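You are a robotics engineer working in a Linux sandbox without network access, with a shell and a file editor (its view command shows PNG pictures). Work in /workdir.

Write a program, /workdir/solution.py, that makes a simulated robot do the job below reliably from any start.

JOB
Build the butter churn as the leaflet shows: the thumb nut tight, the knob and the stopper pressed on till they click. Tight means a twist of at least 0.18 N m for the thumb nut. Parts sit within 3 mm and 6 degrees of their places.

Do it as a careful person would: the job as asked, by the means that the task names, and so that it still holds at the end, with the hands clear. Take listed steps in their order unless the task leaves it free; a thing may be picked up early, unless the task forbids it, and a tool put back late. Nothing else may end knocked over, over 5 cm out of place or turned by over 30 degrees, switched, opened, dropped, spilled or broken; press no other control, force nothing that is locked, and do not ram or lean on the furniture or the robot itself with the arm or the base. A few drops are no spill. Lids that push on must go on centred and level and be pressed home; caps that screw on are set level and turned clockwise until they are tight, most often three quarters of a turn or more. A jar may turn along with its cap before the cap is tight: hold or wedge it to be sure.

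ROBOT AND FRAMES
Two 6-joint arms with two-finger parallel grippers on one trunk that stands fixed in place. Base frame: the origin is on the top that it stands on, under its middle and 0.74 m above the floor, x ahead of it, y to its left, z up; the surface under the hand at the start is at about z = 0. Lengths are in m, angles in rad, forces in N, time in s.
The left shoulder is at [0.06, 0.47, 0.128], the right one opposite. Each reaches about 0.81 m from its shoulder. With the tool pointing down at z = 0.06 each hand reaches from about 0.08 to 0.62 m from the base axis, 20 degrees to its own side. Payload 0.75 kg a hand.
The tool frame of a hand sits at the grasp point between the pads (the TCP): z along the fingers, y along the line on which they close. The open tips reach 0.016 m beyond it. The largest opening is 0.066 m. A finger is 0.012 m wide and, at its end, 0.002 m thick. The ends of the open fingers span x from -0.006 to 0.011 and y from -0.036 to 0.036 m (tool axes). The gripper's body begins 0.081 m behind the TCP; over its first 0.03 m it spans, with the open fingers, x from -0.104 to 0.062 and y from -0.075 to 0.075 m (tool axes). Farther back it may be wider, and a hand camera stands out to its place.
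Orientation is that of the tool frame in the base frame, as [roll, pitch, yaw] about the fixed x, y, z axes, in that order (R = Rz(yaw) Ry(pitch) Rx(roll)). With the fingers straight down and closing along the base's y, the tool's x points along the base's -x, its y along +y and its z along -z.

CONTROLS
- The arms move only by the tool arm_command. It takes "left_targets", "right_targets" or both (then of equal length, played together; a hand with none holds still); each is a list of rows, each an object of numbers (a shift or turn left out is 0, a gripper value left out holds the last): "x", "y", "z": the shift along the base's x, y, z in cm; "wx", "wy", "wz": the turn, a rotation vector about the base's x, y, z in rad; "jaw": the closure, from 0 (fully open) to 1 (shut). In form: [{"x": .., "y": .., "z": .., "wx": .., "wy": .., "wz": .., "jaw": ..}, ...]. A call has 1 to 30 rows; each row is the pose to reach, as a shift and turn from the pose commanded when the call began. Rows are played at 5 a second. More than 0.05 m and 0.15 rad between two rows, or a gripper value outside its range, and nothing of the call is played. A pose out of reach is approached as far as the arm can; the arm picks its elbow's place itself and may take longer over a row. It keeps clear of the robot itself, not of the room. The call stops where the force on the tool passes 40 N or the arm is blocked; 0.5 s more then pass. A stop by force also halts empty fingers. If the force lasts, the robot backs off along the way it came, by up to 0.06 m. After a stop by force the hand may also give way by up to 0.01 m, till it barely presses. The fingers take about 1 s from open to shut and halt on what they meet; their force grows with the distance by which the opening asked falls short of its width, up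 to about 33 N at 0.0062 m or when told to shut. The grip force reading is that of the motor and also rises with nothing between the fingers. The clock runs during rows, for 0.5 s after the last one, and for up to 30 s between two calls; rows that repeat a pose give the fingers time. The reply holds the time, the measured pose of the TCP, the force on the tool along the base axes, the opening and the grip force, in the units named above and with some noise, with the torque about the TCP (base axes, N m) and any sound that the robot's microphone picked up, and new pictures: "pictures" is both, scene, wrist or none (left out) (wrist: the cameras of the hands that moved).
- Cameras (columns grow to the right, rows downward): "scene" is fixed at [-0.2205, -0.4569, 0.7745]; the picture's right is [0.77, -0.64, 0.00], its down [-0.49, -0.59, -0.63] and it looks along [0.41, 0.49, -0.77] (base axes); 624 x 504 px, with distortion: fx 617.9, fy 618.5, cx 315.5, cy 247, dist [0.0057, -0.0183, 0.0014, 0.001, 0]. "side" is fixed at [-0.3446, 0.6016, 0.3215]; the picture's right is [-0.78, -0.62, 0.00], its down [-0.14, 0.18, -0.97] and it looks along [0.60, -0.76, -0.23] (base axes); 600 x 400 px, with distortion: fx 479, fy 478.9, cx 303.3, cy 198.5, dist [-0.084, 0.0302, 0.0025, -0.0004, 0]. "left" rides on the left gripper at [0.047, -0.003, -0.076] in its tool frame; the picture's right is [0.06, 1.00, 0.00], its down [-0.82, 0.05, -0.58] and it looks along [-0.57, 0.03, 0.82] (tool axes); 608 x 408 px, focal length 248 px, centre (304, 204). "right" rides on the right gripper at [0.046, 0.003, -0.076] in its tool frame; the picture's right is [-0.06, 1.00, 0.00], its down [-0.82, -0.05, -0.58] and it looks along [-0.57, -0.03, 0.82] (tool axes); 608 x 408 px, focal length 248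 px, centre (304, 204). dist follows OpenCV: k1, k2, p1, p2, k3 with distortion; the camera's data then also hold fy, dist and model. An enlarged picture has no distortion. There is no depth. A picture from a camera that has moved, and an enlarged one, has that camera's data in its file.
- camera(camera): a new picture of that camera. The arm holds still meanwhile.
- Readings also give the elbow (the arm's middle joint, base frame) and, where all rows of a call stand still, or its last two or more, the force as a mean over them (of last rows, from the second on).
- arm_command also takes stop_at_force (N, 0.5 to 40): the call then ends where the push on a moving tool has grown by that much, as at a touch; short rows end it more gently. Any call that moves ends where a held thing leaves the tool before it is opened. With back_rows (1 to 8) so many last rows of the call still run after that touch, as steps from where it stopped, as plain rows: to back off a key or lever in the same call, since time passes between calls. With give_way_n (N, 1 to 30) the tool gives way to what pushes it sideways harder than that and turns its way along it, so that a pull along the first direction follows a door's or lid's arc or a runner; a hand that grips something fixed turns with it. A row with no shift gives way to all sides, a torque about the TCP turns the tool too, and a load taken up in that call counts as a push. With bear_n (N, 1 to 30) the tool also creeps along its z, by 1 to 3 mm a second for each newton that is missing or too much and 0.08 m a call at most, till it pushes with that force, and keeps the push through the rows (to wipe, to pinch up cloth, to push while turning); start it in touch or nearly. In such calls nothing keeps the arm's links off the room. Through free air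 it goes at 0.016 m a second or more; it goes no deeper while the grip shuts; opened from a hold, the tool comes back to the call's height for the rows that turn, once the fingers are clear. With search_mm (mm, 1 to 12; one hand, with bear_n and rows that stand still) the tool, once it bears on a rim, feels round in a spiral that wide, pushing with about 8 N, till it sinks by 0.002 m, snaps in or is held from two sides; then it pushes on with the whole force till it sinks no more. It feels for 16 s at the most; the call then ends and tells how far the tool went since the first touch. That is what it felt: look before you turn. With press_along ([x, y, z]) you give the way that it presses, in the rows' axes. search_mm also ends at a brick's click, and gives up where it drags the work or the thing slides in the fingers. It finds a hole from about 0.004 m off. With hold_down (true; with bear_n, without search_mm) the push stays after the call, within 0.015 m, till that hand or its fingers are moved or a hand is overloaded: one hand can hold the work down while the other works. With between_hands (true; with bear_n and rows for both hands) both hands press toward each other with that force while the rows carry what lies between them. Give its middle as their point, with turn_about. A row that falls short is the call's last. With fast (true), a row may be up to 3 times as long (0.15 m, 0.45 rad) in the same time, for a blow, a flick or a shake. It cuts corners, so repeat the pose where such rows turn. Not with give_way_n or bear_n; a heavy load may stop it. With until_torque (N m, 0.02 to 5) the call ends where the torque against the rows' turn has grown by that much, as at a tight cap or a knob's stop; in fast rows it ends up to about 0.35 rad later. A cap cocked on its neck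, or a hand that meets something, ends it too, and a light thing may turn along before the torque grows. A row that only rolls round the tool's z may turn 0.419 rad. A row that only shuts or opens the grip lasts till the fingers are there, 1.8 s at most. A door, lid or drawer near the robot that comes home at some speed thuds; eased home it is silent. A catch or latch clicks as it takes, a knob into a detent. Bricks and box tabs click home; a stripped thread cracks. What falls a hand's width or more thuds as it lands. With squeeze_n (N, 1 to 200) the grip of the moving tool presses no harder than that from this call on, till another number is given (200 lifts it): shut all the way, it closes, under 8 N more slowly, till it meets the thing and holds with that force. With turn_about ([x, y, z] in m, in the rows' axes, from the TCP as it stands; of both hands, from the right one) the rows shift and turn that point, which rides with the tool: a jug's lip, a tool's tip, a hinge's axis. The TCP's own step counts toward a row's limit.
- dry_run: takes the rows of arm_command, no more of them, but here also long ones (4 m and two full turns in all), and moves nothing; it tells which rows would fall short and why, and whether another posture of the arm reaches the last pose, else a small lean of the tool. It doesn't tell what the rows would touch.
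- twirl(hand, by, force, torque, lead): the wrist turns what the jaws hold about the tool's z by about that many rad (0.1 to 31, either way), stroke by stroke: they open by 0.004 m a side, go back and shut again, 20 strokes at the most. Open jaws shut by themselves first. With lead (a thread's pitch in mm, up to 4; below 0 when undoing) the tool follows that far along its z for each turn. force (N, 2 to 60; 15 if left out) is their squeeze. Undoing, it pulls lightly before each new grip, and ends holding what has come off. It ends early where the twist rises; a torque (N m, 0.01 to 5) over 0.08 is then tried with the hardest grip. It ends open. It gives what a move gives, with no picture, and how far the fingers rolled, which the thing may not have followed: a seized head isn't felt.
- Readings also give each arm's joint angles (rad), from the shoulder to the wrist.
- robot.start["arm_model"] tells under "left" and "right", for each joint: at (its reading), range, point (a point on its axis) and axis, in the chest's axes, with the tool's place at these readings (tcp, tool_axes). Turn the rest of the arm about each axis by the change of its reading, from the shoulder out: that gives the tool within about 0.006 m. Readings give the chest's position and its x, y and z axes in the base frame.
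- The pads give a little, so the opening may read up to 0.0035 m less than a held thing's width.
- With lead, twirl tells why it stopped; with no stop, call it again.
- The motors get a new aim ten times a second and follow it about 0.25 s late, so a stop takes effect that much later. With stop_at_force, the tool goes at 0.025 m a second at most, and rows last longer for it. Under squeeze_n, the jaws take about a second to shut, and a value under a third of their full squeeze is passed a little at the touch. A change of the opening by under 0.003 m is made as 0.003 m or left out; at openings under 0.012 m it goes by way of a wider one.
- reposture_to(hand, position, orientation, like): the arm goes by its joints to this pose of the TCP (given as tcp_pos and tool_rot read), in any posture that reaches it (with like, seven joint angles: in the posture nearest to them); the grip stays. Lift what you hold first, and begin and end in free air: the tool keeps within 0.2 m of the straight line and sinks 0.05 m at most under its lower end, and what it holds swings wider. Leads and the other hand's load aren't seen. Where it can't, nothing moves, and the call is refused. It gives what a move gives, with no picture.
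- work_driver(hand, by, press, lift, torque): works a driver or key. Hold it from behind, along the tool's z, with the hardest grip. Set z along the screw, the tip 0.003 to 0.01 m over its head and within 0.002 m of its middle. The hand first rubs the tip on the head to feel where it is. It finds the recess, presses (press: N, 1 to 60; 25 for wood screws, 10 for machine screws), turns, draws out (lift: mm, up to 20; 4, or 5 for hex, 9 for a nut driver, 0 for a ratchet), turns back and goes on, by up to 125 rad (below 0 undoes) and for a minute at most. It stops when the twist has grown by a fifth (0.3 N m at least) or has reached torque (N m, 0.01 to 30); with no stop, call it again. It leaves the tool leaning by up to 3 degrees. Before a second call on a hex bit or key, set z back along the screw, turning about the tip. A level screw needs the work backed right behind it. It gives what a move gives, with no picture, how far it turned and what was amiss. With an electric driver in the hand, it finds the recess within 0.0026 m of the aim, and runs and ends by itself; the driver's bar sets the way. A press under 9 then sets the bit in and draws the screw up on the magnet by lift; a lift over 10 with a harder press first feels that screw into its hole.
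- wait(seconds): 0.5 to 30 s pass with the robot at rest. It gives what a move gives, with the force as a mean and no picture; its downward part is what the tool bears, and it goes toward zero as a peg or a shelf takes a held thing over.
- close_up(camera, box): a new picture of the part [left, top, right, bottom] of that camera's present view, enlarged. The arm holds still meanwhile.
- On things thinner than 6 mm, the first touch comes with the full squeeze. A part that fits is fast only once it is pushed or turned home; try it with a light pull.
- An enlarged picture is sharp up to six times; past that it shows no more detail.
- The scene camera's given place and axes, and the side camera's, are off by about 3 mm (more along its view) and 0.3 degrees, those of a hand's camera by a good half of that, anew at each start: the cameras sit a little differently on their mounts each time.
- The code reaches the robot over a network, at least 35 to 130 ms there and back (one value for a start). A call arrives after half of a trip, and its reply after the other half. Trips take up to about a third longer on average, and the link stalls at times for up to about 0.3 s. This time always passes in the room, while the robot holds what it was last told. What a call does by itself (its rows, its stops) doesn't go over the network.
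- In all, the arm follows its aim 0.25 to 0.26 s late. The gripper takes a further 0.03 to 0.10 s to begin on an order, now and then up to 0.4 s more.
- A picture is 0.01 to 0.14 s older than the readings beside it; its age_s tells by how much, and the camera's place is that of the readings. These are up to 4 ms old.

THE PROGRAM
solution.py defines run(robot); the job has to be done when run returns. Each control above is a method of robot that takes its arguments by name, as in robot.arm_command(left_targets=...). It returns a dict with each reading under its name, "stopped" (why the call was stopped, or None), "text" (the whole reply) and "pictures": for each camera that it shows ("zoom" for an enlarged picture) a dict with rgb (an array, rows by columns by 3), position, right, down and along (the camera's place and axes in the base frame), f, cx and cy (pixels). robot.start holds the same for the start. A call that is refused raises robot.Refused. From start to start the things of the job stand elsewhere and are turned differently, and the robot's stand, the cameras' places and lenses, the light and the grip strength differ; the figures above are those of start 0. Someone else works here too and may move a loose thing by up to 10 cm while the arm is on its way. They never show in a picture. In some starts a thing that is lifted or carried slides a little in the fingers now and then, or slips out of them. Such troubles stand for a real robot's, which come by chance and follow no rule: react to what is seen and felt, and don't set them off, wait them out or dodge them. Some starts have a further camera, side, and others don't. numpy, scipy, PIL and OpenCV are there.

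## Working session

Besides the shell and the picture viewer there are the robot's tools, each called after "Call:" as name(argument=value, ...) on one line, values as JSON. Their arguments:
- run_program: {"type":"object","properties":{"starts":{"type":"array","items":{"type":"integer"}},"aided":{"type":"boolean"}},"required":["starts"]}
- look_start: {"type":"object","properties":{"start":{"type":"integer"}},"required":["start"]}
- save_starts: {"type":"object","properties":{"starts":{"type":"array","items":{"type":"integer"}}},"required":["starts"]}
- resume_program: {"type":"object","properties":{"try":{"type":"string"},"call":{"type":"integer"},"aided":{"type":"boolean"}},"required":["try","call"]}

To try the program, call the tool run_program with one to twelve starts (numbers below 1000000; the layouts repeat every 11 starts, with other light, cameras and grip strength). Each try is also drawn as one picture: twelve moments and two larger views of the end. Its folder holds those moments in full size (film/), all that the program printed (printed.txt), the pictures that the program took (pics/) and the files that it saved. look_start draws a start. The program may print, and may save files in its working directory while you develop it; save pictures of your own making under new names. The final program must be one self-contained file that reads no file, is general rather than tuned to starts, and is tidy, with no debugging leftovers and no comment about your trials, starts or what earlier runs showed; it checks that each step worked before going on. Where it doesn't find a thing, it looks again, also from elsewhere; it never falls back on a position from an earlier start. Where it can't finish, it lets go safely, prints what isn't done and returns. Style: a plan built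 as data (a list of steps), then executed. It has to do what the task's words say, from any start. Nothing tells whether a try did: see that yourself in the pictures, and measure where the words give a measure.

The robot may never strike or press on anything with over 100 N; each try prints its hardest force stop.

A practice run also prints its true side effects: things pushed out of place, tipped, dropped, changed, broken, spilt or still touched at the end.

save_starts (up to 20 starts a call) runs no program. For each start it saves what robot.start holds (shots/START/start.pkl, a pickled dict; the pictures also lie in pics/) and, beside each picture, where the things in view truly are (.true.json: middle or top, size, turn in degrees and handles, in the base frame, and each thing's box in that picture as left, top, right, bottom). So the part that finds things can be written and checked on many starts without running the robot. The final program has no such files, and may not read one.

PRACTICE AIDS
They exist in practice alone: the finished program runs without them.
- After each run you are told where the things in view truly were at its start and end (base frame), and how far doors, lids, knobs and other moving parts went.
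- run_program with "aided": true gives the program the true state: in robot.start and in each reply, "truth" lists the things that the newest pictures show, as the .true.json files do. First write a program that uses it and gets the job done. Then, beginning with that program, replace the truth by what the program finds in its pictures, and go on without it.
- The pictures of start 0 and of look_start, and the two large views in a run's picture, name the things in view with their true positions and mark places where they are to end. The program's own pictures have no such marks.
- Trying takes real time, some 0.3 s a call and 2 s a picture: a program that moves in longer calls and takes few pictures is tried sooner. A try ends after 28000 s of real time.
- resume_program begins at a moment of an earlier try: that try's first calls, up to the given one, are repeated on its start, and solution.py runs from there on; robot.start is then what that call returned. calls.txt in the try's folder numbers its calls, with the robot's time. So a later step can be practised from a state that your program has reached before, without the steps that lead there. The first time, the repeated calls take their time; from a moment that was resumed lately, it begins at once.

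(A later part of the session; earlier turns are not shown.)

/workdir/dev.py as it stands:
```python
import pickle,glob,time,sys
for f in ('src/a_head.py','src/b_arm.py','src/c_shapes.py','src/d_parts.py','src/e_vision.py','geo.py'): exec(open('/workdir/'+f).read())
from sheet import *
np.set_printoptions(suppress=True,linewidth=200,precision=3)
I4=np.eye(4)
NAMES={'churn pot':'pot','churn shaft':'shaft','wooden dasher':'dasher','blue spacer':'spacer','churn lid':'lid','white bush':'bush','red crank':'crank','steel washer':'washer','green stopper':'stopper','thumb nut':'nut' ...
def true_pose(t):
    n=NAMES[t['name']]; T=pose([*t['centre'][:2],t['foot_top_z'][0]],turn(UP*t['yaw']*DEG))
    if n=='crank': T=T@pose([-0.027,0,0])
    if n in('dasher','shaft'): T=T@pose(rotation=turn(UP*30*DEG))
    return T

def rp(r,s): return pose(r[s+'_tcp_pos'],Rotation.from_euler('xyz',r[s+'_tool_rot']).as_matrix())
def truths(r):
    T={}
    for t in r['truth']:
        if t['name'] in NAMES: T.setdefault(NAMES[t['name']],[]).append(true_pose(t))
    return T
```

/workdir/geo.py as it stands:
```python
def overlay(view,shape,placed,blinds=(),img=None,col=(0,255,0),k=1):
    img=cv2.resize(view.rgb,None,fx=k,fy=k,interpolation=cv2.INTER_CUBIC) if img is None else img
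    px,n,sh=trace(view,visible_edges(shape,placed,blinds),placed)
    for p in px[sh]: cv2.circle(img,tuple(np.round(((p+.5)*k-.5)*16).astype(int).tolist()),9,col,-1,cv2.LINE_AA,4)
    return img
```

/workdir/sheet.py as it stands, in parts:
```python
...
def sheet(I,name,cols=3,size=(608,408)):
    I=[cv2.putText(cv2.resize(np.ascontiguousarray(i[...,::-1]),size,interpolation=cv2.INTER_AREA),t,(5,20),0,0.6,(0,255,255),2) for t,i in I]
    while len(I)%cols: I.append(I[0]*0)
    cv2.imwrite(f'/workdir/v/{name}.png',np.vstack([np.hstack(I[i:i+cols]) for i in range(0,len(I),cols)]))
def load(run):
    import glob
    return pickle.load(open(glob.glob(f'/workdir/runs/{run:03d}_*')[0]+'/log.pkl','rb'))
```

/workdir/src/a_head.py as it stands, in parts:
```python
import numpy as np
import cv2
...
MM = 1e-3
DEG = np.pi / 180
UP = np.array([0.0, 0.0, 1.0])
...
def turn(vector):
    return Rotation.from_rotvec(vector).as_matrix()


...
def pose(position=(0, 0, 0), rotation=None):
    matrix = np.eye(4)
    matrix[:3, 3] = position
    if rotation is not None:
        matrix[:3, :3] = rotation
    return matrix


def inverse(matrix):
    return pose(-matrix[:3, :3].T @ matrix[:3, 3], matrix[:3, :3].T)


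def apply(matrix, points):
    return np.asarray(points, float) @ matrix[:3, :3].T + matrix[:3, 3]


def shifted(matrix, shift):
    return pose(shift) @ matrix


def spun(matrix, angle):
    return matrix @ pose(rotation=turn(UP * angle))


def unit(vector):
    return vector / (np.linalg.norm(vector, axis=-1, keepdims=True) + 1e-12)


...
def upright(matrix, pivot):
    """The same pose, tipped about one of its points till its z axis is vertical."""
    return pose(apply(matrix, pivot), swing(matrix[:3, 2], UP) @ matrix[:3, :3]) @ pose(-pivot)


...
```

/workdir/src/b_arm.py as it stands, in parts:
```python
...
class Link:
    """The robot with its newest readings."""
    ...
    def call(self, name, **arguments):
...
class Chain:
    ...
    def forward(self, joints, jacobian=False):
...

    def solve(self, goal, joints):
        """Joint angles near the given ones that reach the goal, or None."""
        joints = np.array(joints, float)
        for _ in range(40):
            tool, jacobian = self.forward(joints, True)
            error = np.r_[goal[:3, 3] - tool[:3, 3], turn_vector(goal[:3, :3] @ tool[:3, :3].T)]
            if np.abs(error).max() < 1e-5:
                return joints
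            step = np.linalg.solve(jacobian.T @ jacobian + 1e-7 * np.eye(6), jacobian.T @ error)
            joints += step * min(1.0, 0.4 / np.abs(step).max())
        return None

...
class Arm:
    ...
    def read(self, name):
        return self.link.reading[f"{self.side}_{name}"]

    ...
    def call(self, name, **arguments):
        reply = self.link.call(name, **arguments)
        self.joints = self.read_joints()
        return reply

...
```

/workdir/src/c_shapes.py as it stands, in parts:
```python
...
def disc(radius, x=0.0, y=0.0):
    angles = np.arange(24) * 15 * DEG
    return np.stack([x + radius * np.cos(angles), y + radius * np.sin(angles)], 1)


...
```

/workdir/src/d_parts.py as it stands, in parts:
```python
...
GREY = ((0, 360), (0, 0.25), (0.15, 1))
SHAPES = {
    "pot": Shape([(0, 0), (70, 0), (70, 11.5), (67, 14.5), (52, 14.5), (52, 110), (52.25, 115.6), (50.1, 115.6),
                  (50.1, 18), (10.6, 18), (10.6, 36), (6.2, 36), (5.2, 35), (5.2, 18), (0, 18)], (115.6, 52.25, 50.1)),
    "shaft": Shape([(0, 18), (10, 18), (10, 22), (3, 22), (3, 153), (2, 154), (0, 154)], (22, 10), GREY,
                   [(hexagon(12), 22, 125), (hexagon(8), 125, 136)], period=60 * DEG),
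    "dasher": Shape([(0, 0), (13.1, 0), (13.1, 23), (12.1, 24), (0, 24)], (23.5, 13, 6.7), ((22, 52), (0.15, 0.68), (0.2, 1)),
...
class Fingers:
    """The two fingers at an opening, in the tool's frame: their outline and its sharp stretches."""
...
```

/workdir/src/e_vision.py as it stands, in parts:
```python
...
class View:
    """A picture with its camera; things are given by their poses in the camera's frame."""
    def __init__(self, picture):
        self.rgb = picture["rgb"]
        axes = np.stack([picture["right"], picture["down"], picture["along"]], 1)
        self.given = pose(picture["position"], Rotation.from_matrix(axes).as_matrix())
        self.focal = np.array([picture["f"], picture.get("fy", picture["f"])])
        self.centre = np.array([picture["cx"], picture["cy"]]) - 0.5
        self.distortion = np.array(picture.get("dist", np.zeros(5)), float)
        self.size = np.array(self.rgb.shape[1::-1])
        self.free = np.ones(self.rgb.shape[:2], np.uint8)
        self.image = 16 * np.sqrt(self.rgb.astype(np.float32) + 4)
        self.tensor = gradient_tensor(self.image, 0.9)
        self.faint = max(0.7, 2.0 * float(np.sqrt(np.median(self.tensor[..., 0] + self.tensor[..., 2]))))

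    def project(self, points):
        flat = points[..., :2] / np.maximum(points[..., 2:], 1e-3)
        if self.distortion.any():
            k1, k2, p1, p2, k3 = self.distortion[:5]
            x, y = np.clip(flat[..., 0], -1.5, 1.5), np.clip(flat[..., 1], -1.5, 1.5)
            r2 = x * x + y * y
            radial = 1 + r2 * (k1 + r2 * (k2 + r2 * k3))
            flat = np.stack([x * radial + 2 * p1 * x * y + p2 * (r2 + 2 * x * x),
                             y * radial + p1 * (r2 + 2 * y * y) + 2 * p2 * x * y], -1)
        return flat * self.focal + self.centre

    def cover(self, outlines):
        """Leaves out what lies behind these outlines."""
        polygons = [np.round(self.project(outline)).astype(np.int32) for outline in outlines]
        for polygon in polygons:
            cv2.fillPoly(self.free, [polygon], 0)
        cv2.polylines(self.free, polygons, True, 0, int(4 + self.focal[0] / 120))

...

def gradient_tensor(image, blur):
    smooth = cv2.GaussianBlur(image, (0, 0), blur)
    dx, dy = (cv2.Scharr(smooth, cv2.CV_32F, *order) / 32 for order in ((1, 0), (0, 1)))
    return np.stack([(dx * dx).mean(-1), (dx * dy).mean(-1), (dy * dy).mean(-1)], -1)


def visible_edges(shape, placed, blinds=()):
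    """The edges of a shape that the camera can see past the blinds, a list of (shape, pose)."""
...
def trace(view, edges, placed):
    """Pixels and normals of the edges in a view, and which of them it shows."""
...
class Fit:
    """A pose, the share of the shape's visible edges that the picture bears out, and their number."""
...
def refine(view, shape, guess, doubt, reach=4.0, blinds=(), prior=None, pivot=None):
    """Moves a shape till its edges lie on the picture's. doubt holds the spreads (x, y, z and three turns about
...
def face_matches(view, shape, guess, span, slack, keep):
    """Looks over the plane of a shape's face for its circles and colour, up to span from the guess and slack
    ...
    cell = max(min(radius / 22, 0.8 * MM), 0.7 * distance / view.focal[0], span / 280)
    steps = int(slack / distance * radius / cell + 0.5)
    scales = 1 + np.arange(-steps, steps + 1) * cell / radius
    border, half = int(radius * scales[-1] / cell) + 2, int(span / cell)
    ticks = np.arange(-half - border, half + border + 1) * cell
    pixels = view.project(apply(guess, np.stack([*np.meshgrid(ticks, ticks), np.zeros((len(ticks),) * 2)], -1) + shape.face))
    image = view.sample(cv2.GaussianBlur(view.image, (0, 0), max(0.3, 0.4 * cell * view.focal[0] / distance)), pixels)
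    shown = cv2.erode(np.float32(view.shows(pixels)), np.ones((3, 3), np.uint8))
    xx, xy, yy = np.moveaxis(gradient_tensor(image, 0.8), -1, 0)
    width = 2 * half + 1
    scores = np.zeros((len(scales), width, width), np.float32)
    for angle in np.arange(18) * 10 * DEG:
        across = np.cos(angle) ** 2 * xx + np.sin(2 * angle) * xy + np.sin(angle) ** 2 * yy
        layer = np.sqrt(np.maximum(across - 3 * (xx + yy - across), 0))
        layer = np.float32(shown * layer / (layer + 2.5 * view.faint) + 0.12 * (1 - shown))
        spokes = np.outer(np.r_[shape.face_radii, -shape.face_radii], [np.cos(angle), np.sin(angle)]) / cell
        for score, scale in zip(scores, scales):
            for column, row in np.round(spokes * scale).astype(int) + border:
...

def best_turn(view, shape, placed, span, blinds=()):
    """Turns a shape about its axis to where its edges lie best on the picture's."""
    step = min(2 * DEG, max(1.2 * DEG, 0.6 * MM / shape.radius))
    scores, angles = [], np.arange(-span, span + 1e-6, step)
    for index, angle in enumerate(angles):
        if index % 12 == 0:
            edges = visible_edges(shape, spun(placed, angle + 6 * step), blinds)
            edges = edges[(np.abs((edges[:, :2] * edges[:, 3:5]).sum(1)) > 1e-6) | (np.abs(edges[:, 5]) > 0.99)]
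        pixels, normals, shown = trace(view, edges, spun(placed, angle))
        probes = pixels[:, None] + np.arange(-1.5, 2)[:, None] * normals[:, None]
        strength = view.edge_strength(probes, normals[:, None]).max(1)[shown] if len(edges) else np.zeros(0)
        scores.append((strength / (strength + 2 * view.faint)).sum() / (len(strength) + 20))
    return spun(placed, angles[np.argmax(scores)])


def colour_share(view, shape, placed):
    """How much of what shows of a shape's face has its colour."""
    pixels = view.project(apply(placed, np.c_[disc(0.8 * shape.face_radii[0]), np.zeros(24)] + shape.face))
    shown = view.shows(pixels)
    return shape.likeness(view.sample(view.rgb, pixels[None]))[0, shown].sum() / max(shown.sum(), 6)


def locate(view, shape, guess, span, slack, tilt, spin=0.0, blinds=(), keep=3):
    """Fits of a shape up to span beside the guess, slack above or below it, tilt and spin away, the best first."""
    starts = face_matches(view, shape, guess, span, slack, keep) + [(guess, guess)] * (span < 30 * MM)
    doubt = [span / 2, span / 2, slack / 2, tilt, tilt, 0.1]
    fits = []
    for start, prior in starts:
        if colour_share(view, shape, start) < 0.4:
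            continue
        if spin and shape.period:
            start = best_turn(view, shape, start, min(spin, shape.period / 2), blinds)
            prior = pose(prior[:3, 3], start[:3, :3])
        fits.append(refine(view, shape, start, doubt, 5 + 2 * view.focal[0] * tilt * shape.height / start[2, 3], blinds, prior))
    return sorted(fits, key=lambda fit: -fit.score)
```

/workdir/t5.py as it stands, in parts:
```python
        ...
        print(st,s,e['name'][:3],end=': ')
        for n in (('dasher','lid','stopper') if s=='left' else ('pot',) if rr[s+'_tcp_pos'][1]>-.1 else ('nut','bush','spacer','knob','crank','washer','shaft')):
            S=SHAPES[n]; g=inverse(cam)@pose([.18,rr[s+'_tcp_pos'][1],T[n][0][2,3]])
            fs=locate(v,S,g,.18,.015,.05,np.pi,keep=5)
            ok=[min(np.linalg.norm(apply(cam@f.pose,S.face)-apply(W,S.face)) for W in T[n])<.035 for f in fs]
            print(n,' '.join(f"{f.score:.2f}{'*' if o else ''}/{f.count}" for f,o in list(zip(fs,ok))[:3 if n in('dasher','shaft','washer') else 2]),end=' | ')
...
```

View /workdir/start0/pics/000_scene.png

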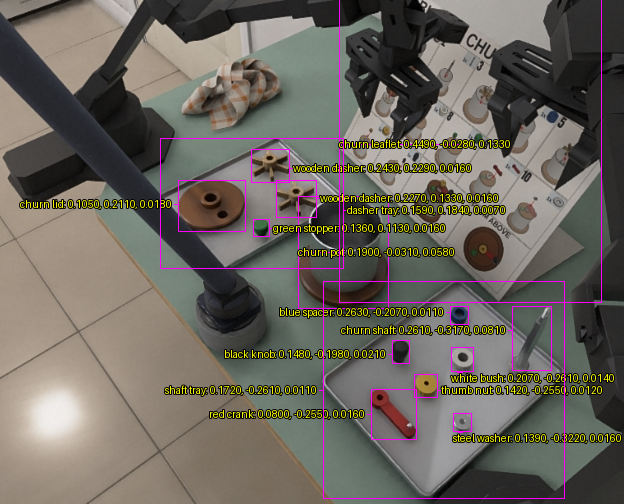

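```bash
cd /workdir && ls shots/0 shots/0/pics; python3 -c "
import json,glob
for f in sorted(glob.glob('shots/0/pics/*scene*true.json')):
    d=json.load(open(f))
    for t in (d if isinstance(d,list) else d.get('things',d)): print(t)
"; ls runs; cat solution.py | tail -30
```

```text
shots/0:
pics
start.pkl

shots/0/pics:
000_left.json
000_left.png
000_left.true.json
000_right.json
000_right.png
000_right.true.json
000_scene.json
000_scene.png
000_scene.true.json
000_side.json
000_side.png
000_side.true.json
{'name': 'churn pot', 'centre': [0.19, -0.031, 0.058], 'size': [0.14, 0.14, 0.116], 'yaw': -92.0, 'tilt': 0, 'foot_top_z': [0.0, 0.116], 'box': [298, 196, 388, 308]}
{'name': 'churn shaft', 'centre': [0.261, -0.317, 0.081], 'size': [0.02, 0.02, 0.154], 'yaw': -91.0, 'tilt': 0, 'foot_top_z': [0.004, 0.158], 'box': [512, 306, 551, 370]}
{'name': 'wooden dasher', 'centre': [0.243, 0.229, 0.016], 'size': [0.066, 0.074, 0.024], 'yaw': -92.0, 'tilt': 0, 'foot_top_z': [0.004, 0.028], 'box': [251, 149, 289, 182]}
{'name': 'blue spacer', 'centre': [0.263, -0.207, 0.011], 'size': [0.024, 0.024, 0.014], 'yaw': -91.0, 'tilt': 0, 'foot_top_z': [0.004, 0.018], 'box': [450, 306, 468, 324]}
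{'name': 'wooden dasher', 'centre': [0.227, 0.133, 0.016], 'size': [0.066, 0.074, 0.024], 'yaw': -92.0, 'tilt': 0, 'foot_top_z': [0.004, 0.028], 'box': [276, 180, 316, 217]}
{'name': 'churn lid', 'centre': [0.105, 0.211, 0.018], 'size': [0.112, 0.112, 0.028], 'yaw': -92.0, 'tilt': 0, 'foot_top_z': [0.004, 0.032], 'box': [178, 180, 245, 231]}
{'name': 'white bush', 'centre': [0.207, -0.261, 0.014], 'size': [0.03, 0.03, 0.02], 'yaw': -91.0, 'tilt': 0, 'foot_top_z': [0.004, 0.024], 'box': [451, 347, 473, 371]}
{'name': 'red crank', 'centre': [0.08, -0.255, 0.016], 'size': [0.076, 0.022, 0.024], 'yaw': -91.0, 'tilt': 0, 'foot_top_z': [0.004, 0.028], 'box': [371, 389, 416, 439]}
{'name': 'steel washer', 'centre': [0.139, -0.322, 0.016], 'size': [0.022, 0.022, 0.003], 'yaw': -91.0, 'tilt': 0, 'foot_top_z': [0.014, 0.017], 'box': [453, 413, 471, 431]}
{'name': 'green stopper', 'centre': [0.136, 0.113, 0.016], 'size': [0.024, 0.024, 0.024], 'yaw': -92.0, 'tilt': 0, 'foot_top_z': [0.004, 0.028], 'box': [253, 219, 269, 236]}
{'name': 'thumb nut', 'centre': [0.142, -0.255, 0.012], 'size': [0.03, 0.03, 0.015], 'yaw': -91.0, 'tilt': 0, 'foot_top_z': [0.004, 0.019], 'box': [414, 374, 437, 397]}
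{'name': 'black knob', 'centre': [0.148, -0.198, 0.021], 'size': [0.023, 0.023, 0.034], 'yaw': -91.0, 'tilt': 0, 'foot_top_z': [0.004, 0.038], 'box': [392, 340, 409, 363]}
{'name': 'churn leaflet', 'centre': [0.449, -0.028, 0.133], 'size': [0.42, 0.193, 0.265], 'yaw': -96.0, 'tilt': 0, 'foot_top_z': [0.0, 0.265], 'box': [339, -8, 601, 302]}
{'name': 'dasher tray', 'centre': [0.159, 0.184, 0.007], 'size': [0.205, 0.275, 0.014], 'yaw': -92.0, 'tilt': 0, 'foot_top_z': [0.0, 0.014], 'box': [160, 138, 343, 268]}
{'name': 'shaft tray', 'centre': [0.172, -0.261, 0.011], 'size': [0.205, 0.275, 0.022], 'yaw': -91.0, 'tilt': 0, 'foot_top_z': [0.0, 0.022], 'box': [323, 281, 564, 498]}
002_start2
003_start2
004_start2
005_start0
006_start1
007_start1
008_start3
008_start4
008_start5
008_start6
009_start3
009_start6
009_start7
009_start8
009_start9
    def move(self, goal, stride=20 * MM, **options):
        if not self.follow(self.line(goal, stride), **options):
            raise Setback(f"the {self.side} arm was stopped: {self.link.reading['stopped']}")

    def grip(self, opening, squeeze=None):
        self.send([self.command] * 2, opening, **({} if squeeze is None else {"squeeze_n": squeeze}))


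import pickle,time
LOG=[]
_call=Link.call
def _logged(s,name,**kw):
    r=_call(s,name,**kw)
    LOG.append(dict(name=name,kw=kw,r=r,reading={k:v for k,v in s.reading.items() if k not in('pictures','arm_model')}))
    return r
Link.call=_logged

def run(robot):
    L=Link(robot); LOG.append(dict(r=robot.start))
    try:
        for side,s in(('left',1),('right',-1)):
            a=Arm(L,side)
            for x,y in ((0.27,0.25 if s<0 else 0.2),(0.15,0.25 if s<0 else 0.2),(0.22,0.06 if s<0 else 0.0),(0.22,0.28)):
                if s>0 and y==0: continue
                q=a.solve(pose([x,s*y,0.22],hand_rotation(0,12*DEG)))
                p=a.arc(a.joints,q); a.follow(p)
                if y!=0.28:
                    L.call('camera',camera=side); L.call('close_up',camera=side,box=[152,0,456,204])
        L.call('camera',camera='scene')
    finally: pickle.dump(LOG,open('log.pkl','wb'))
```

```bash
cd /workdir && ls runs/009_start3 runs/009_start3/pics | head -50; cat runs/009_start3/calls.txt | cut -c1-150 | head -8; cat runs/009_start3/pics/003_zoom.json; python3 - <<'E'
exec(open('dev.py').read())
L=pickle.load(open('runs/009_start3/log.pkl','rb'))
for e in L[1:5]:
    print(e['name'],list(e['r'].keys())[:6],{k:{a:(np.round(b,4) if a!='rgb' else b.shape) for a,b in p.items()} for k,p in e['r'].get('pictures',{}).items()})
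m=L[0]['r']['arm_model']['right']; print(m)
E
df -h /workdir | tail -1; du -sh runs
```

```text
runs/009_start3:
calls.txt
film
film.png
log.pkl
pics
printed.txt
solution.py

runs/009_start3/pics:
000_left.json
000_left.png
000_right.json
000_right.png
000_scene.json
000_scene.png
000_side.json
000_side.png
002_left.json
002_left.png
003_zoom.json
003_zoom.png
006_left.json
006_left.png
007_zoom.json
007_zoom.png
010_right.json
010_right.png
011_zoom.json
011_zoom.png
014_right.json
014_right.png
015_zoom.json
015_zoom.png
017_right.json
017_right.png
018_zoom.json
018_zoom.png
021_scene.json
021_scene.png
1 3.2 s arm_command
2 3.2 s camera
3 3.3 s close_up
4 5.3 s arm_command
5 5.3 s camera
6 5.4 s close_up
7 7.2 s arm_command
8 9.8 s arm_command
{"position": [0.2395, 0.1943, 0.3017], "right": [-0.0622, 0.9978, 0.0249], "down": [0.9161, 0.0472, 0.3981], "along": [0.396, 0.0476, -0.917], "f": 496.3, "cx": 304.0, "cy": 408.0, "age_s": 0.045}arm_command ['stopped', 'text', 'clock', 'left_tcp_pos', 'left_tool_rot', 'left_contact_force'] {}
camera ['stopped', 'text', 'taken', 'truth', 'pictures'] {'left': {'position': array([0.24 , 0.194, 0.302]), 'right': array([-0.062,  0.998,  0.025]), 'down': array([0.916, 0.047, 0.398]), 'along': array([ 0.396,  0.047, -0.917]), 'f': np.float64(248.2), 'cx': np.float64(304.0), 'cy': np.float64(204.0), 'age_s': np.float64(0.042), 'rgb': (408, 608, 3)}}
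close_up ['stopped', 'text', '2.00 times; it has an f, cx and cy of its own', 'truth', 'pictures'] {'zoom': {'position': array([0.239, 0.194, 0.302]), 'right': array([-0.062,  0.998,  0.025]), 'down': array([0.916, 0.047, 0.398]), 'along': array([ 0.396,  0.048, -0.917]), 'f': np.float64(496.3), 'cx': np.float64(304.0), 'cy': np.float64(408.0), 'age_s': np.float64(0.045), 'rgb': (408, 608, 3)}}
arm_command ['stopped', 'text', 'clock', 'left_tcp_pos', 'left_tool_rot', 'left_contact_force'] {}
{'at': [0.10071, -0.09268, 0.0, 1.54776, -0.00244, 1.69489, 0.09687], 'range': [[-3.05433, 3.05433], [-1.81514, 1.22173], [0.0, 0.0], [0.03491, 3.10669], [-3.05433, 3.05433], [-1.8326, 2.19911], [-3.05433, 3.05433]], 'point': [[0.06, -0.47, -0.048], [0.06, -0.47, 0.0], [0.06, -0.47, 0.0], [0.0914, -0.4668, 0.3043], [0.2891, -0.4468, 0.3273], [0.3879, -0.4368, 0.3389], [0.387, -0.4372, 0.2341]], 'axis': [[0.0, 0.0, 1.0], [-0.1006, 0.9949, 0.0], [0.0, 0.0, 0.0], [-0.1006, 0.9949, 0.0], [0.9883, 0.0999, 0.1153], [-0.1003, 0.995, -0.0024], [-0.0081, -0.0032, -1.0]], 'slides': [False, False, False, False, False, False, False], 'tcp': [0.3863, -0.4375, 0.1391], 'tool_axes': [[-1.0, -0.0028, 0.0073], [-0.0028, 1.0, -0.0032], [-0.0073, -0.0032, -1.0]]}
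/dev/vda        252G  2.0G   80G   3% /
424M	runs
```

```bash
cd /workdir && python3 - <<'E'
s=open('src/e_vision.py').read()
a=s.index('def best_turn'); b=s.index('def colour_share')
s=s[:a]+'''def edge_layers(view):
    """For each of 18 directions, how clear an edge across it is at each pixel."""
    xx, xy, yy = np.moveaxis(view.tensor, -1, 0)
    layers = []
    for angle in np.arange(18) * 10 * DEG:
        across = np.float32(np.cos(angle) ** 2 * xx + np.sin(2 * angle) * xy + np.sin(angle) ** 2 * yy)
        strength = np.sqrt(np.maximum(across - 3 * (xx + yy - across), 0))
        layers.append(np.where(view.free > 0, strength / (strength + 2 * view.faint), np.float32(0.25)))
    return layers


def slide(view, shape, placed, span, spin, blinds, keep):
    """Shifts a shape sideways and turns it about its axis; gives the poses where its edges match best."""
    scale = view.focal[0] / max(apply(placed, UP * shape.height)[2], 0.03)
    step = max(span / 12, 1.5 / scale, 0.25 * MM)
    size = 2 * int(step * scale / 2) + 1
    layers = np.pad([cv2.dilate(layer, np.ones((size, size), np.uint8)) for layer in view.layers],
                    ((0, 0), (1, 1), (1, 1)), constant_values=0.25)
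    ticks = np.arange(-int(span / step), int(span / step) + 1) * step
    shifts = np.stack([*np.meshgrid(ticks, ticks), np.zeros((len(ticks),) * 2)], -1).reshape(-1, 3) @ placed[:3, :3].T
    notch = np.clip(1.3 * step / shape.radius, 1.5 * DEG, 5 * DEG)
    notches = int(min(spin, shape.period / 2) / notch + 0.5) if shape.period else 0
    angles = np.arange(-notches, notches + 1) * notch
    scores = np.zeros((len(angles), len(shifts)))
    for index, angle in enumerate(angles):
        if index % 7 == 0:
            edges = visible_edges(shape, spun(placed, angles[index:index + 7].mean()), blinds)
            edges = edges[::1 + len(edges) // 500]
        _, normals, shown = trace(view, edges, spun(placed, angle))
        pixels = view.project(apply(spun(placed, angle), edges[shown, :3])[:, None] + shifts)
        cells = np.clip(pixels + 1.5, 0, view.size + 1).astype(int)
        bins = np.round(np.arctan2(normals[shown, 1], normals[shown, 0]) / (10 * DEG)).astype(int) % 18
        scores[index] = layers[bins[:, None], cells[..., 1], cells[..., 0]].sum(0) / (shown.sum() + 10)
    scores = scores.reshape(len(angles), len(ticks), len(ticks))
    found = []
    for _ in range(keep):
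        index, row, column = np.unravel_index(scores.argmax(), scores.shape)
        found.append(spun(shifted(placed, shifts[row * len(ticks) + column]), angles[index]))
        scores[np.abs(angles - angles[index]) < 4.5 * notch, max(row - 2, 0):row + 3, max(column - 2, 0):column + 3] = 0
    return found


'''+s[b:]
a=s.index('def locate')
s=s[:a]+'''def locate(view, shape, guess, span, slack, tilt, spin=0.0, blinds=(), keep=3, pivot=None):
    """Fits of a shape up to span beside the guess, slack above or below it, tilt and spin away, the best first."""
    if span > 8 * MM:
        starts = [pair for pair in face_matches(view, shape, guess, span, slack, keep) if colour_share(view, shape, pair[0]) > 0.4]
        if shape.period:
            starts = [(slide(view, shape, start, 1.5 * MM, spin, blinds, 1)[0], prior) for start, prior in starts]
    else:
        starts = [(start, guess) for start in slide(view, shape, guess, span, spin, blinds, keep) + [guess]]
    doubt = [span / 2, span / 2, slack / 2, tilt, tilt, 0.1]
    lever = shape.height * tilt + slack * shape.radius / guess[2, 3]
    fits = [refine(view, shape, start, doubt, 4 + view.focal[0] * lever / start[2, 3], blinds,
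                   pose(prior[:3, 3], start[:3, :3]), pivot) for start, prior in starts]
    return sorted(fits, key=lambda fit: -fit.score)
'''
s=s.replace('''    def project(self, points):''','''    @cached_property
    def layers(self):
        return edge_layers(self)

    def project(self, points):''')
open('src/e_vision.py','w').write(s)
h=open('src/a_head.py').read()
h=h.replace('import numpy as np','from dataclasses import dataclass\nfrom functools import cached_property\n\nimport numpy as np')
open('src/a_head.py','w').write(h)
E
sed -i 's/if abs(rr\[s+._tcp_pos.\]\[0\]-0.15)>.02 and.*/if s=="left" or rr[s+"_tcp_pos"][1]>-.1: continue/' t5.py && sed -i "s/('nut','bush','spacer','knob','crank','washer','shaft')/('crank','washer','shaft')/; s/<.035 for/<.045 for/" t5.py && python3 t5.py
```

```text
3 right cam: crank  | washer 0.48/473 0.45/489 0.39/494 | shaft 0.43*/673 0.20/560 0.20/649 | 0.6
3 right clo: crank  | washer 0.44/474 0.32/473 0.29/487 | shaft 0.37*/670 0.19/577 0.13/633 | 0.8
3 right cam: crank 0.65*/470 0.47*/470 | washer 0.66/480 0.53/472 0.52/473 | shaft 0.42/438 0.23/686 0.16/667 | 1.8
3 right clo: crank 0.60*/474 0.59*/470 | washer 0.48*/475 0.47/479 0.32/474 | shaft 0.32/284 0.29/475 0.19/312 | 2.5
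6 right cam: crank  | washer 0.43/480 0.42/483 0.39/483 | shaft 0.39*/671 0.33/332 0.21/450 | 0.5
6 right clo: crank  | washer 0.38/482 0.30/483 0.26/480 | shaft 0.29*/670 0.16/637 0.16/299 | 0.8
6 right cam: crank 0.57*/476 0.56*/478 | washer 0.64/478 0.49/481 0.45/482 | shaft 0.41*/696 0.24/669 0.20/634 | 2.0
6 right clo: crank 0.54*/478 0.53*/487 | washer 0.51*/478 0.46/483 0.32/482 | shaft 0.52/247 0.16/661 0.15/672 | 2.5
7 right cam: crank  | washer 0.44/485 0.43/486 0.30/471 | shaft 0.39/264 0.26/572 0.26*/669 | 0.5
7 right clo: crank  | washer 0.39/473 0.34/487 0.31/483 | shaft 0.49/239 0.27*/569 0.18/637 | 0.8
7 right cam: crank 0.68*/480 0.47*/479 | washer 0.65/482 0.52/472 0.47/471 | shaft 0.27/664 0.23/675 0.14/678 | 1.6
7 right clo: crank 0.60*/478 0.59*/481 | washer 0.56/485 0.47*/472 0.33/472 | shaft 0.24/633 0.21/260 0.21/275 | 2.2
8 right cam: crank  | washer 0.53/472 0.46/486 0.41/490 | shaft 0.44*/399 0.40/208 0.28/539 | 0.6
8 right clo: crank  | washer 0.47*/368 0.35/473 0.31/485 | shaft 0.39*/373 0.25/228 0.19/612 | 0.9
8 right cam: crank 0.68*/479 0.49*/479 | washer 0.62/481 0.50/472 0.48/471 | shaft 0.27/664 0.23/677 0.23/674 | 1.7
8 right clo: crank 0.60*/477 0.51*/473 | washer 0.52/485 0.46*/473 0.28/472 | shaft 0.36/248 0.34/283 0.28/270 | 2.4
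9 right cam: crank  | washer 0.49/474 0.45/484 0.44/486 | shaft 0.51*/421 0.23/662 0.21/663 | 0.6
9 right clo: crank  | washer 0.39/473 0.32/509 0.31/484 | shaft 0.29*/509 0.25/419 0.14/646 | 0.9
9 right cam: crank 0.70*/473 0.70*/479 | washer 0.65/485 0.51/471 0.48/472 | shaft 0.31/584 0.30/670 0.27*/690 | 1.8
9 right clo: crank 0.63*/480 0.62*/480 | washer 0.55*/472 0.51/493 0.31/472 | shaft 0.34/263 0.23/434 0.22/661 | 2.6
```

```bash
cd /workdir && python3 - <<'E'
exec(open('dev.py').read())
I=[]
for st in (3,7,9):
    for n in ('010_right','014_right'):
        I.append((f'{st} {n}',cv2.imread(f'runs/009_start{st}/pics/{n}.png')[...,::-1]))
sheet(I,'a',2)
E
```

```text
(no output)
```

View /workdir/v/a.png

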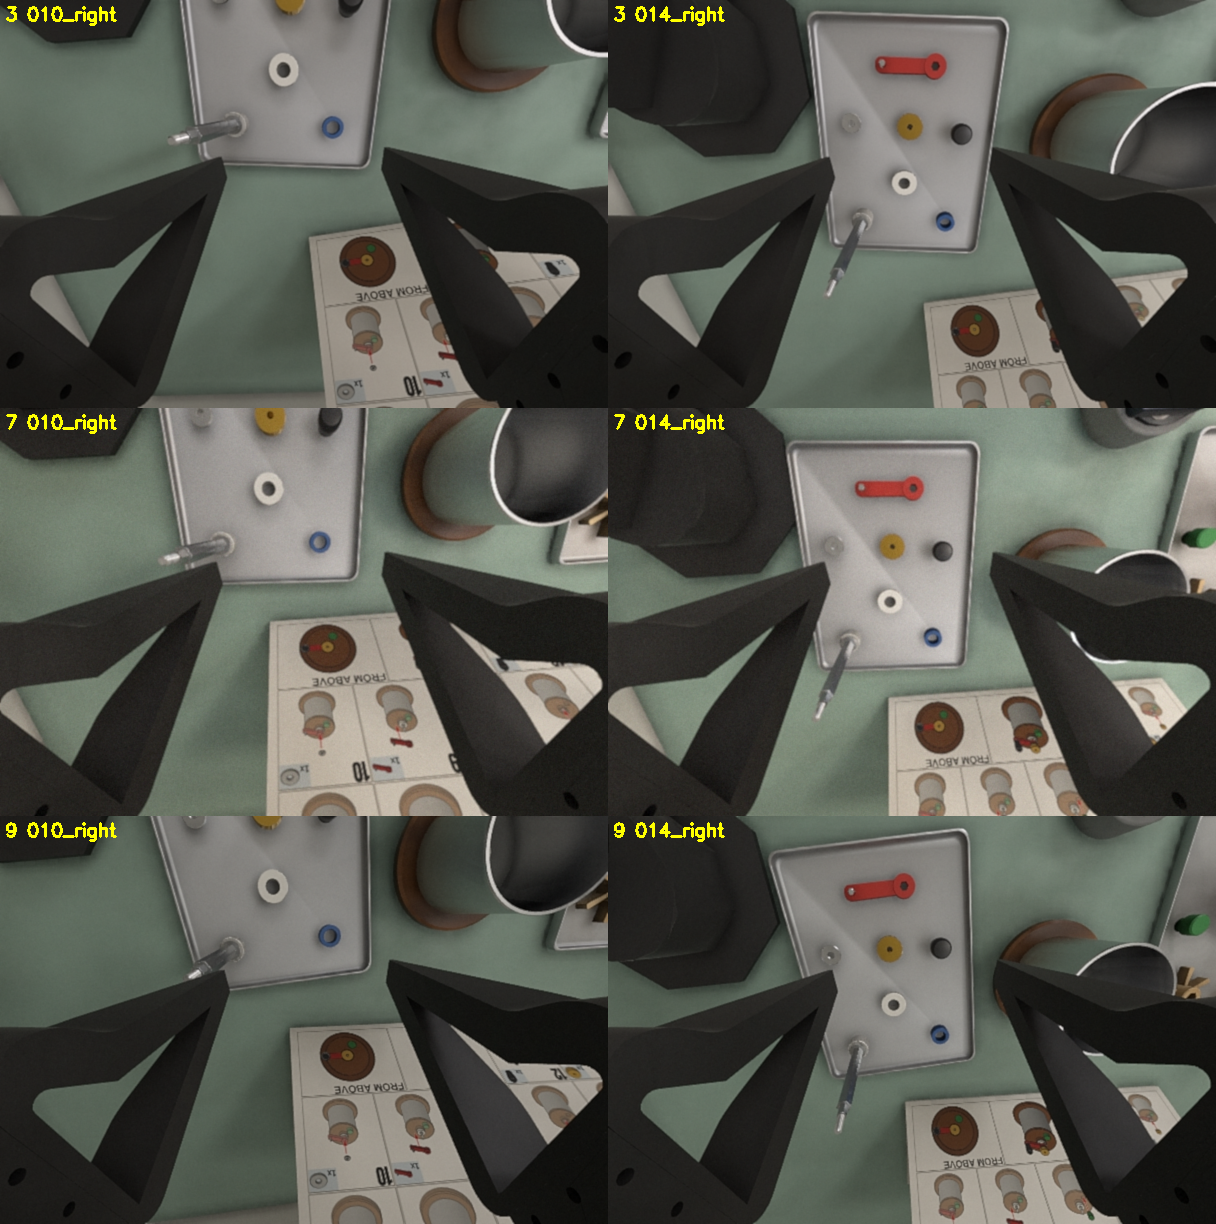

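```bash
cd /workdir && python3 - <<'E'
s=open('src/e_vision.py').read()
a=s.index('def slide'); b=s.index('def colour_share')
s=s[:a]+'''def slide(view, shape, placed, span, spin, blinds, keep):
    """Shifts a shape sideways and turns it about its axis; gives the fits whose edges match best."""
    scale = view.focal[0] / max(apply(placed, UP * shape.height)[2], 0.03)
    step = max(min(span / 12, 1.5 * MM), 1.5 / scale, 0.25 * MM)
    layers = view.layers(2 * int(step * scale / 2) + 1)
    ticks = np.arange(-int(span / step), int(span / step) + 1) * step
    shifts = np.stack([*np.meshgrid(ticks, ticks), np.zeros((len(ticks),) * 2)], -1).reshape(-1, 3) @ placed[:3, :3].T
    notch = np.clip(1.3 * step / shape.radius, 1.5 * DEG, 5 * DEG)
    notches = int(min(spin, shape.period / 2) / notch + 0.5) if shape.period else 0
    angles = np.arange(-notches, notches + 1) * notch
    scores = np.zeros((len(angles), len(shifts)))
    for index, angle in enumerate(angles):
        if index % 7 == 0:
            edges = visible_edges(shape, spun(placed, angles[index:index + 7].mean()), blinds)
            edges = edges[::1 + len(edges) // 400]
        _, normals, shown = trace(view, edges, spun(placed, angle))
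        pixels = view.project(apply(spun(placed, angle), edges[shown, :3])[:, None] + shifts)
        cells = np.clip(pixels + 1.5, 0, view.size + 1).astype(int)
        bins = np.round(np.arctan2(normals[shown, 1], normals[shown, 0]) / (10 * DEG)).astype(int) % 18
        scores[index] = layers[bins[:, None], cells[..., 1], cells[..., 0]].sum(0) / (shown.sum() + 10)
    scores = scores.reshape(len(angles), len(ticks), len(ticks))
    found = []
    for _ in range(keep):
        index, row, column = np.unravel_index(scores.argmax(), scores.shape)
        found.append(Fit(spun(shifted(placed, shifts[row * len(ticks) + column]), angles[index]), scores.max()))
        scores[np.abs(angles - angles[index]) < 4.5 * notch, max(row - 2, 0):row + 3, max(column - 2, 0):column + 3] = 0
    return found


def edge_search(view, shape, guess, span, blinds, keep):
    """Slides a shape over a wide area, tile by tile; gives the likeliest poses."""
    tiles = int(np.ceil(span / (30 * MM)))
    ticks = (2 * np.arange(tiles) + 1 - tiles) * span / tiles
    fits = [fit for x in ticks for y in ticks for fit in slide(view, shape, guess @ pose([x, y, 0]), span / tiles, 0, blinds, 2)]
    return [fit.pose for fit in sorted(fits, key=lambda fit: -fit.score)[:keep]]


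'''+s[b:]
a=s.index('def edge_layers'); b=s.index('def slide')
s=s[:a]+s[b:]
s=s.replace('''    @cached_property
    def layers(self):
        return edge_layers(self)

''','')
s=s.replace('''        self.faint = max(''','''        self.layer_sets = {}
        self.faint = max(''')
s=s.replace('''

def gradient_tensor''','''
    def layers(self, size):
        """For each of 18 directions, the clearest edge across it in a square round each pixel, with a border."""
        if size not in self.layer_sets:
            layers = []
            for strength in directed_strengths(self.tensor):
                layer = np.where(self.free > 0, strength / (strength + 2 * self.faint), np.float32(0.25))
                layers.append(np.pad(cv2.dilate(layer, np.ones((size, size), np.uint8)), 1, constant_values=0.25))
            self.layer_sets[size] = np.array(layers)
        return self.layer_sets[size]


def directed_strengths(tensor):
    xx, xy, yy = np.moveaxis(tensor, -1, 0)
    for angle in np.arange(18) * 10 * DEG:
        across = np.float32(np.cos(angle) ** 2 * xx + np.sin(2 * angle) * xy + np.sin(angle) ** 2 * yy)
        yield np.sqrt(np.maximum(across - 3 * (xx + yy - across), 0))


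def gradient_tensor''')
s=s.replace('''    xx, xy, yy = np.moveaxis(gradient_tensor(image, 0.8), -1, 0)
''','').replace('''    for angle in np.arange(18) * 10 * DEG:
        across = np.cos(angle) ** 2 * xx + np.sin(2 * angle) * xy + np.sin(angle) ** 2 * yy
        layer = np.sqrt(np.maximum(across - 3 * (xx + yy - across), 0))
        layer = np.float32(shown * layer / (layer + 2.5 * view.faint) + 0.12 * (1 - shown))
''','''    for angle, strength in zip(np.arange(18) * 10 * DEG, directed_strengths(gradient_tensor(image, 0.8))):
        layer = np.float32(shown * strength / (strength + 2.5 * view.faint) + 0.12 * (1 - shown))
''')
a=s.index('def locate')
s=s[:a]+'''def locate(view, shape, guess, span, slack, tilt, spin=0.0, blinds=(), keep=3):
    """Fits of a shape up to span beside the guess, slack above or below it, tilt and spin away, the best first."""
    if span <= 8 * MM:
        starts = [(fit.pose, guess) for fit in slide(view, shape, guess, span, spin, blinds, keep) + [Fit(guess)]]
    else:
        if len(shape.face_radii):
            starts = [pair for pair in face_matches(view, shape, guess, span, slack, keep) if colour_share(view, shape, pair[0]) > 0.4]
        else:
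            starts = [(start, start) for start in edge_search(view, shape, guess, span, blinds, keep)]
        if shape.period:
            starts = [(slide(view, shape, start, 1.5 * MM, spin, blinds, 1)[0].pose, prior) for start, prior in starts]
    doubt = [span / 2, span / 2, slack / 2, tilt, tilt, 0.1]
    lever = 0.5 * shape.height * tilt + slack * shape.radius / guess[2, 3]
    fits = [refine(view, shape, start, doubt, 4 + view.focal[0] * lever / start[2, 3], blinds, pose(prior[:3, 3], start[:3, :3]))
            for start, prior in starts]
    return sorted(fits, key=lambda fit: -fit.score)
'''
open('src/e_vision.py','w').write(s)
h=open('src/a_head.py').read().replace('from functools import cached_property\n','')
open('src/a_head.py','w').write(h)
d=open('src/d_parts.py').read().replace('(0, 154)], (22, 10), GREY','(0, 154)], (125,), GREY')
open('src/d_parts.py','w').write(d)
E
cat > src/f_hand.py <<'E'


# ---------------------------------------------------------------- hands and things

OFFSET_DOUBT = np.array([0.7, 0.7, 0.7, 3.0, 2.0, 3.0]) * DEG
FINGER_BALLS = np.array([(3, 1, 11, 6), (1, 4, -6, 11), (-2, 9, -30, 19), (-4, 12, -60, 25)]) * MM
BODY_BALLS = np.array([(0, 50, -98, 27), (0, -50, -98, 27), (0, 0, -110, 35), (44, 0, -90, 22), (-50, 0, -103, 24),
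                       (-84, 0, -103, 24), (0, 0, -155, 42), (0, 0, -200, 45)]) * MM


class Snapshot:
    """A hand camera's frame at a past moment; it follows what is learnt about the joints' offsets."""

    def __init__(self, hand):
        self.hand, self.joints = hand, hand.joints

    @property
    def pose(self):
        return self.hand.chain.forward(self.joints + self.hand.offsets) @ inverse(self.hand.mount)


class Thing:
    """A part, known in the frame of the snapshot that showed it or of the hand that holds it.
    foot is the height at which it stands, stay the number of times it has moved."""

    def __init__(self, name, foot):
        self.name, self.shape, self.foot = name, SHAPES[name.split()[-1]], foot
        self.frame = self.local = None
        self.stay = 0

    @property
    def pose(self):
        placed = self.frame.pose @ self.local
        return placed if isinstance(self.frame, Hand) else upright(placed, self.shape.face)

    @property
    def centre(self):
        return apply(self.pose, self.shape.face)

    def place(self, frame, placed):
        self.frame, self.local = frame, inverse(frame.pose) @ placed

    def surroundings(self, margin, lowest=0.0):
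        """Points on a cylinder round the thing, from a height up."""
        circle = disc(self.shape.radius + margin)
        return apply(self.pose, [(x, y, z) for x, y in circle for z in (lowest, self.shape.height + margin / 2)])


class Hand(Arm):
    """An arm with its gripper and camera. mount is the tool's pose in the camera's frame."""

    def __init__(self, link, side):
        super().__init__(link, side)
        view = View(link.robot.start["pictures"][side])
        self.given_mount = inverse(view.given) @ self.pose
        self.mount = refine(view, Fingers(self.opening), self.given_mount, [2 * MM] * 3 + [0.004] * 3, 16).pose
        self.focal, self.size = view.focal[0], view.size
        self.sightings = []
        self.held = None

    def box_round(self, points):
        points = apply(self.mount @ inverse(self.pose), points)
        pixels = np.clip(points[:, :2] / np.maximum(points[:, 2:], 1e-3) * self.focal + self.size / 2, 0, self.size)
        size = self.size * np.clip((np.ptp(pixels, axis=0) / self.size).max(), 1 / 6, 1)
        corner = np.clip((pixels.min(0) + pixels.max(0) - size) / 2, 0, self.size - size)
        return [int(value) for value in np.r_[corner, corner + size]]

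    def look(self, points=None):
        """A new view, enlarged as far as still shows these points."""
        box = None if points is None else self.box_round(points)
        if box is None or box[2] - box[0] > 0.85 * self.size[0]:
            view = View(self.link.call("camera", camera=self.side)["pictures"][self.side])
        else:
            view = View(self.link.call("close_up", camera=self.side, box=box)["pictures"]["zoom"])
        joints = self.chain.solve(view.given @ self.given_mount, self.joints)
        self.joints = self.joints if joints is None else joints
        view.frame = Snapshot(self)
        view.cover([apply(self.mount, outline) for outline in Fingers(self.opening).outlines])
        return view

    def note(self, thing):
        """Learns from a thing that was just seen standing at its height."""
        self.sightings.append((thing.frame.joints, thing.local, thing.shape, thing.foot, (thing.name, thing.stay)))
        del self.sightings[:-60]
        self.calibrate()

    def calibrate(self):
        """Finds the joint offsets with which the sightings stand upright, at their heights and each in one place."""
        stays = sorted({sighting[-1] for sighting in self.sightings})
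        places = np.zeros((len(stays), 2))
        for outlier in (np.inf, 10, 4, 3):
            stiffness = np.r_[OFFSET_DOUBT ** -2, np.full(places.size, 1e-3)]
            normal, pull = np.diag(stiffness), stiffness * np.r_[self.offsets, np.zeros(places.size)]
            for joints, local, shape, foot, stay in self.sightings:
                index = stays.index(stay)
                tool, jacobian = self.chain.forward(joints + self.offsets, True)
                camera = tool @ inverse(self.mount)
                point, axis = apply(camera @ local, shape.face), (camera @ local)[:3, 2]
                slopes = np.zeros((5, len(pull)))
                slopes[:3, :6] = jacobian[:3] + np.cross(jacobian[3:].T, point - tool[:3, 3]).T
                slopes[3:, :6] = np.cross(jacobian[3:].T, axis).T[:2]
                slopes[:2, 6 + 2 * index:8 + 2 * index] = -np.eye(2)
                ray, distance = unit(point - camera[:3, 3]), np.linalg.norm(point - camera[:3, 3])
                weights = np.eye(5) * max([*shape.face_radii, 10 * MM]) / (0.3 * MM + 0.0015 * distance)
                weights[:3, :3] = ((np.eye(3) - np.outer(ray, ray)) / (0.7 * MM + 0.003 * distance)
                                   + np.outer(ray, ray) / (0.7 * MM + 0.014 * distance))
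                error = weights @ np.r_[point - np.r_[places[index], foot + shape.face[2]], axis[:2]]
                slopes = weights @ slopes
                trust = 1 / (1 + error @ error / outlier ** 2)
                normal += trust * slopes.T @ slopes
                pull += trust * slopes.T @ error
            step = np.linalg.solve(normal, -pull)
            self.offsets = self.offsets + step[:6]
            places += step[6:].reshape(-1, 2)

    def balls(self, joints=None, opening=None):
        """Centres and radii of balls that fill the hand, its forearm and what it holds."""
        joints = (self.joints if joints is None else joints) + self.offsets
        finger = FINGER_BALLS + [0, (self.opening if opening is None else opening) / 2, 0, 0]
        balls = np.vstack([finger, finger * [1, -1, 1, 1], BODY_BALLS])
        if self.held:
            creases = self.held.shape.creases
            points = apply(self.held.local, np.vstack([creases[::len(creases) // 40, :3], np.zeros(3)]))
            balls = np.vstack([balls, np.c_[points, np.full(len(points), 2 * MM)]])
        balls[:, :3] = apply(self.chain.forward(joints), balls[:, :3])
        forearm = np.linspace(self.chain.joint_point(joints, 2), self.chain.joint_point(joints, 4), 7)
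        return np.vstack([balls, np.c_[forearm, np.full(7, 35 * MM)]])
E
python3 - <<'E'
s=open('/workdir/src/b_arm.py').read()
s=s.replace('''    def solve(self, goal, joints):
        """Joint angles near''','''    def joint_point(self, joints, index):
        point = self.points[index]
        for j in reversed(range(index)):
            point = self.points[j] + turn(self.axes[j] * (joints[j] - self.zero[j])) @ (point - self.points[j])
        return point

    def solve(self, goal, joints):
        """Joint angles near''')
open('/workdir/src/b_arm.py','w').write(s)
E
sed -i "s#'src/e_vision.py','geo.py'#'src/e_vision.py','src/f_hand.py','geo.py'#" dev.py
cat > t6.py <<'E'
exec(open('dev.py').read())
class R: pass
for st in (3,6,7,8,9):
    L=pickle.load(open(f'runs/009_start{st}/log.pkl','rb')); r0=L[0]['r']; T={}
    for e in L:
        if 'truth' in e['r']:
            for n,W in truths(e['r']).items():
                if len(W)>len(T.get(n,[])): T[n]=W
    rob=R(); rob.start=r0; h=Hand(Link(rob),'right')
    def view(e):
        h.link.call=lambda *a,**k:{'pictures':{'right':list(e['r']['pictures'].values())[0]}}
        return h.look()
    E=[e for e in L[1:] if e['name'] in('camera','close_up') and e['kw']['camera']=='right']
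    v=view(E[2]); t0=time.time()
    for n in ('crank','nut','spacer','bush','knob'):
        t=Thing(n,.004); g=inverse(v.frame.pose)@pose([.18,-.25,.004])
        f=locate(v,t.shape,g,.18,.015,.05,np.pi,keep=4)[0]; t.frame,t.local=v.frame,f.pose; h.note(t)
        print(n,f'{f.score:.2f}',np.round((t.centre-apply(T[n][0],t.shape.face))*1e3),end=' ')
    print(np.round(h.offsets/DEG,1),round(time.time()-t0,1))
    for e in (E[2],E[0]):
        v=view(e); S=SHAPES['shaft']; t0=time.time()
        fs=locate(v,S,inverse(v.frame.pose)@pose([.18,-.25,.004]),.15,.01,.02,np.pi,keep=6)
        print('   ',[(round(f.score,2),f.count,np.round((apply(v.frame.pose@f.pose,S.face)-apply(T['shaft'][0],S.face))*1e3).tolist()) for f in fs[:3]],round(time.time()-t0,1))
E
python3 t6.py
```

```text
crank 0.66 [12. -7. -0.] nut 0.92 [ 5. -3. -6.] spacer 0.72 [12.  0. -4.] bush 0.73 [4. 2. 1.] knob 0.64 [104. -21.   5.] [-0.  -0.1 -0.1  0.5  0.9  0.3] 1.3
    [(0.46, 367, [-106.0, 128.0, 16.0]), (0.3, 528, [-106.0, 123.0, 6.0]), (0.21, 635, [-170.0, 100.0, 1.0])] 0.9
    [(0.59, 146, [-99.0, 124.0, 7.0]), (0.51, 670, [-2.0, -2.0, -1.0]), (0.44, 666, [-2.0, 0.0, 1.0])] 0.7
crank 0.56 [-6.  3.  2.] nut 0.94 [-9.  1. -2.] spacer 0.81 [ 0. -6. -4.] bush 0.81 [-12.   1.  -2.] knob 0.72 [-5. -3. 18.] [-0.   0.1  0.1 -2.4 -0.2  0.2] 1.4
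    [(0.48, 696, [-12.0, -9.0, -0.0]), (0.45, 685, [-12.0, -8.0, 0.0]), (0.41, 272, [-186.0, 86.0, 4.0])] 0.9
    [(0.42, 642, [-6.0, -1.0, -2.0]), (0.35, 634, [-7.0, 9.0, 10.0]), (0.3, 305, [-61.0, 62.0, 10.0])] 0.7
crank 0.69 [ 20. -15.  -3.] nut 0.89 [ 13. -11.  -9.] spacer 0.56 [27. -8. -6.] bush 0.69 [12. -4.  3.] knob 0.67 [ 11. -10.  17.] [-0.  -0.3 -0.4  1.1  0.7  0.2] 1.2
    [(0.34, 432, [-155.0, 86.0, -3.0]), (0.33, 698, [14.0, -6.0, -2.0]), (0.27, 433, [-152.0, 84.0, -4.0])] 0.9
    [(0.58, 234, [-92.0, 109.0, 12.0]), (0.38, 670, [8.0, -13.0, -2.0]), (0.37, 256, [-94.0, 108.0, -5.0])] 0.6
crank 0.68 [ 18. -29.  -1.] nut 0.91 [ 11. -18.  -5.] spacer 0.67 [18. -3. -6.] bush 0.71 [12. -5. -0.] knob 0.63 [  6. -17.  14.] [-0.  -0.1 -0.2  1.2  0.5  0.1] 1.3
    [(0.37, 691, [13.0, -1.0, 2.0]), (0.32, 431, [-162.0, 69.0, -5.0]), (0.26, 664, [-106.0, 102.0, 5.0])] 0.9
    [(0.61, 158, [-105.0, 95.0, 8.0]), (0.44, 395, [8.0, -11.0, 6.0]), (0.43, 399, [8.0, -11.0, 6.0])] 0.7
crank 0.70 [ 22. -39.   1.] nut 0.89 [ 14. -27.  -4.] spacer 0.65 [ 23. -17.  -7.] bush 0.74 [ 15. -16.  -1.] knob 0.62 [ 11. -24.  14.] [ 0.  -0.1 -0.1  0.7 -0.7 -0.4] 1.3
    [(0.61, 67, [-45.0, 164.0, 0.0]), (0.36, 434, [-162.0, 57.0, -1.0]), (0.26, 426, [-158.0, 57.0, -1.0])] 0.9
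    [(0.59, 87, [37.0, -62.0, 0.0]), (0.53, 423, [12.0, -18.0, 2.0]), (0.42, 460, [11.0, -14.0, -1.0])] 0.6
```

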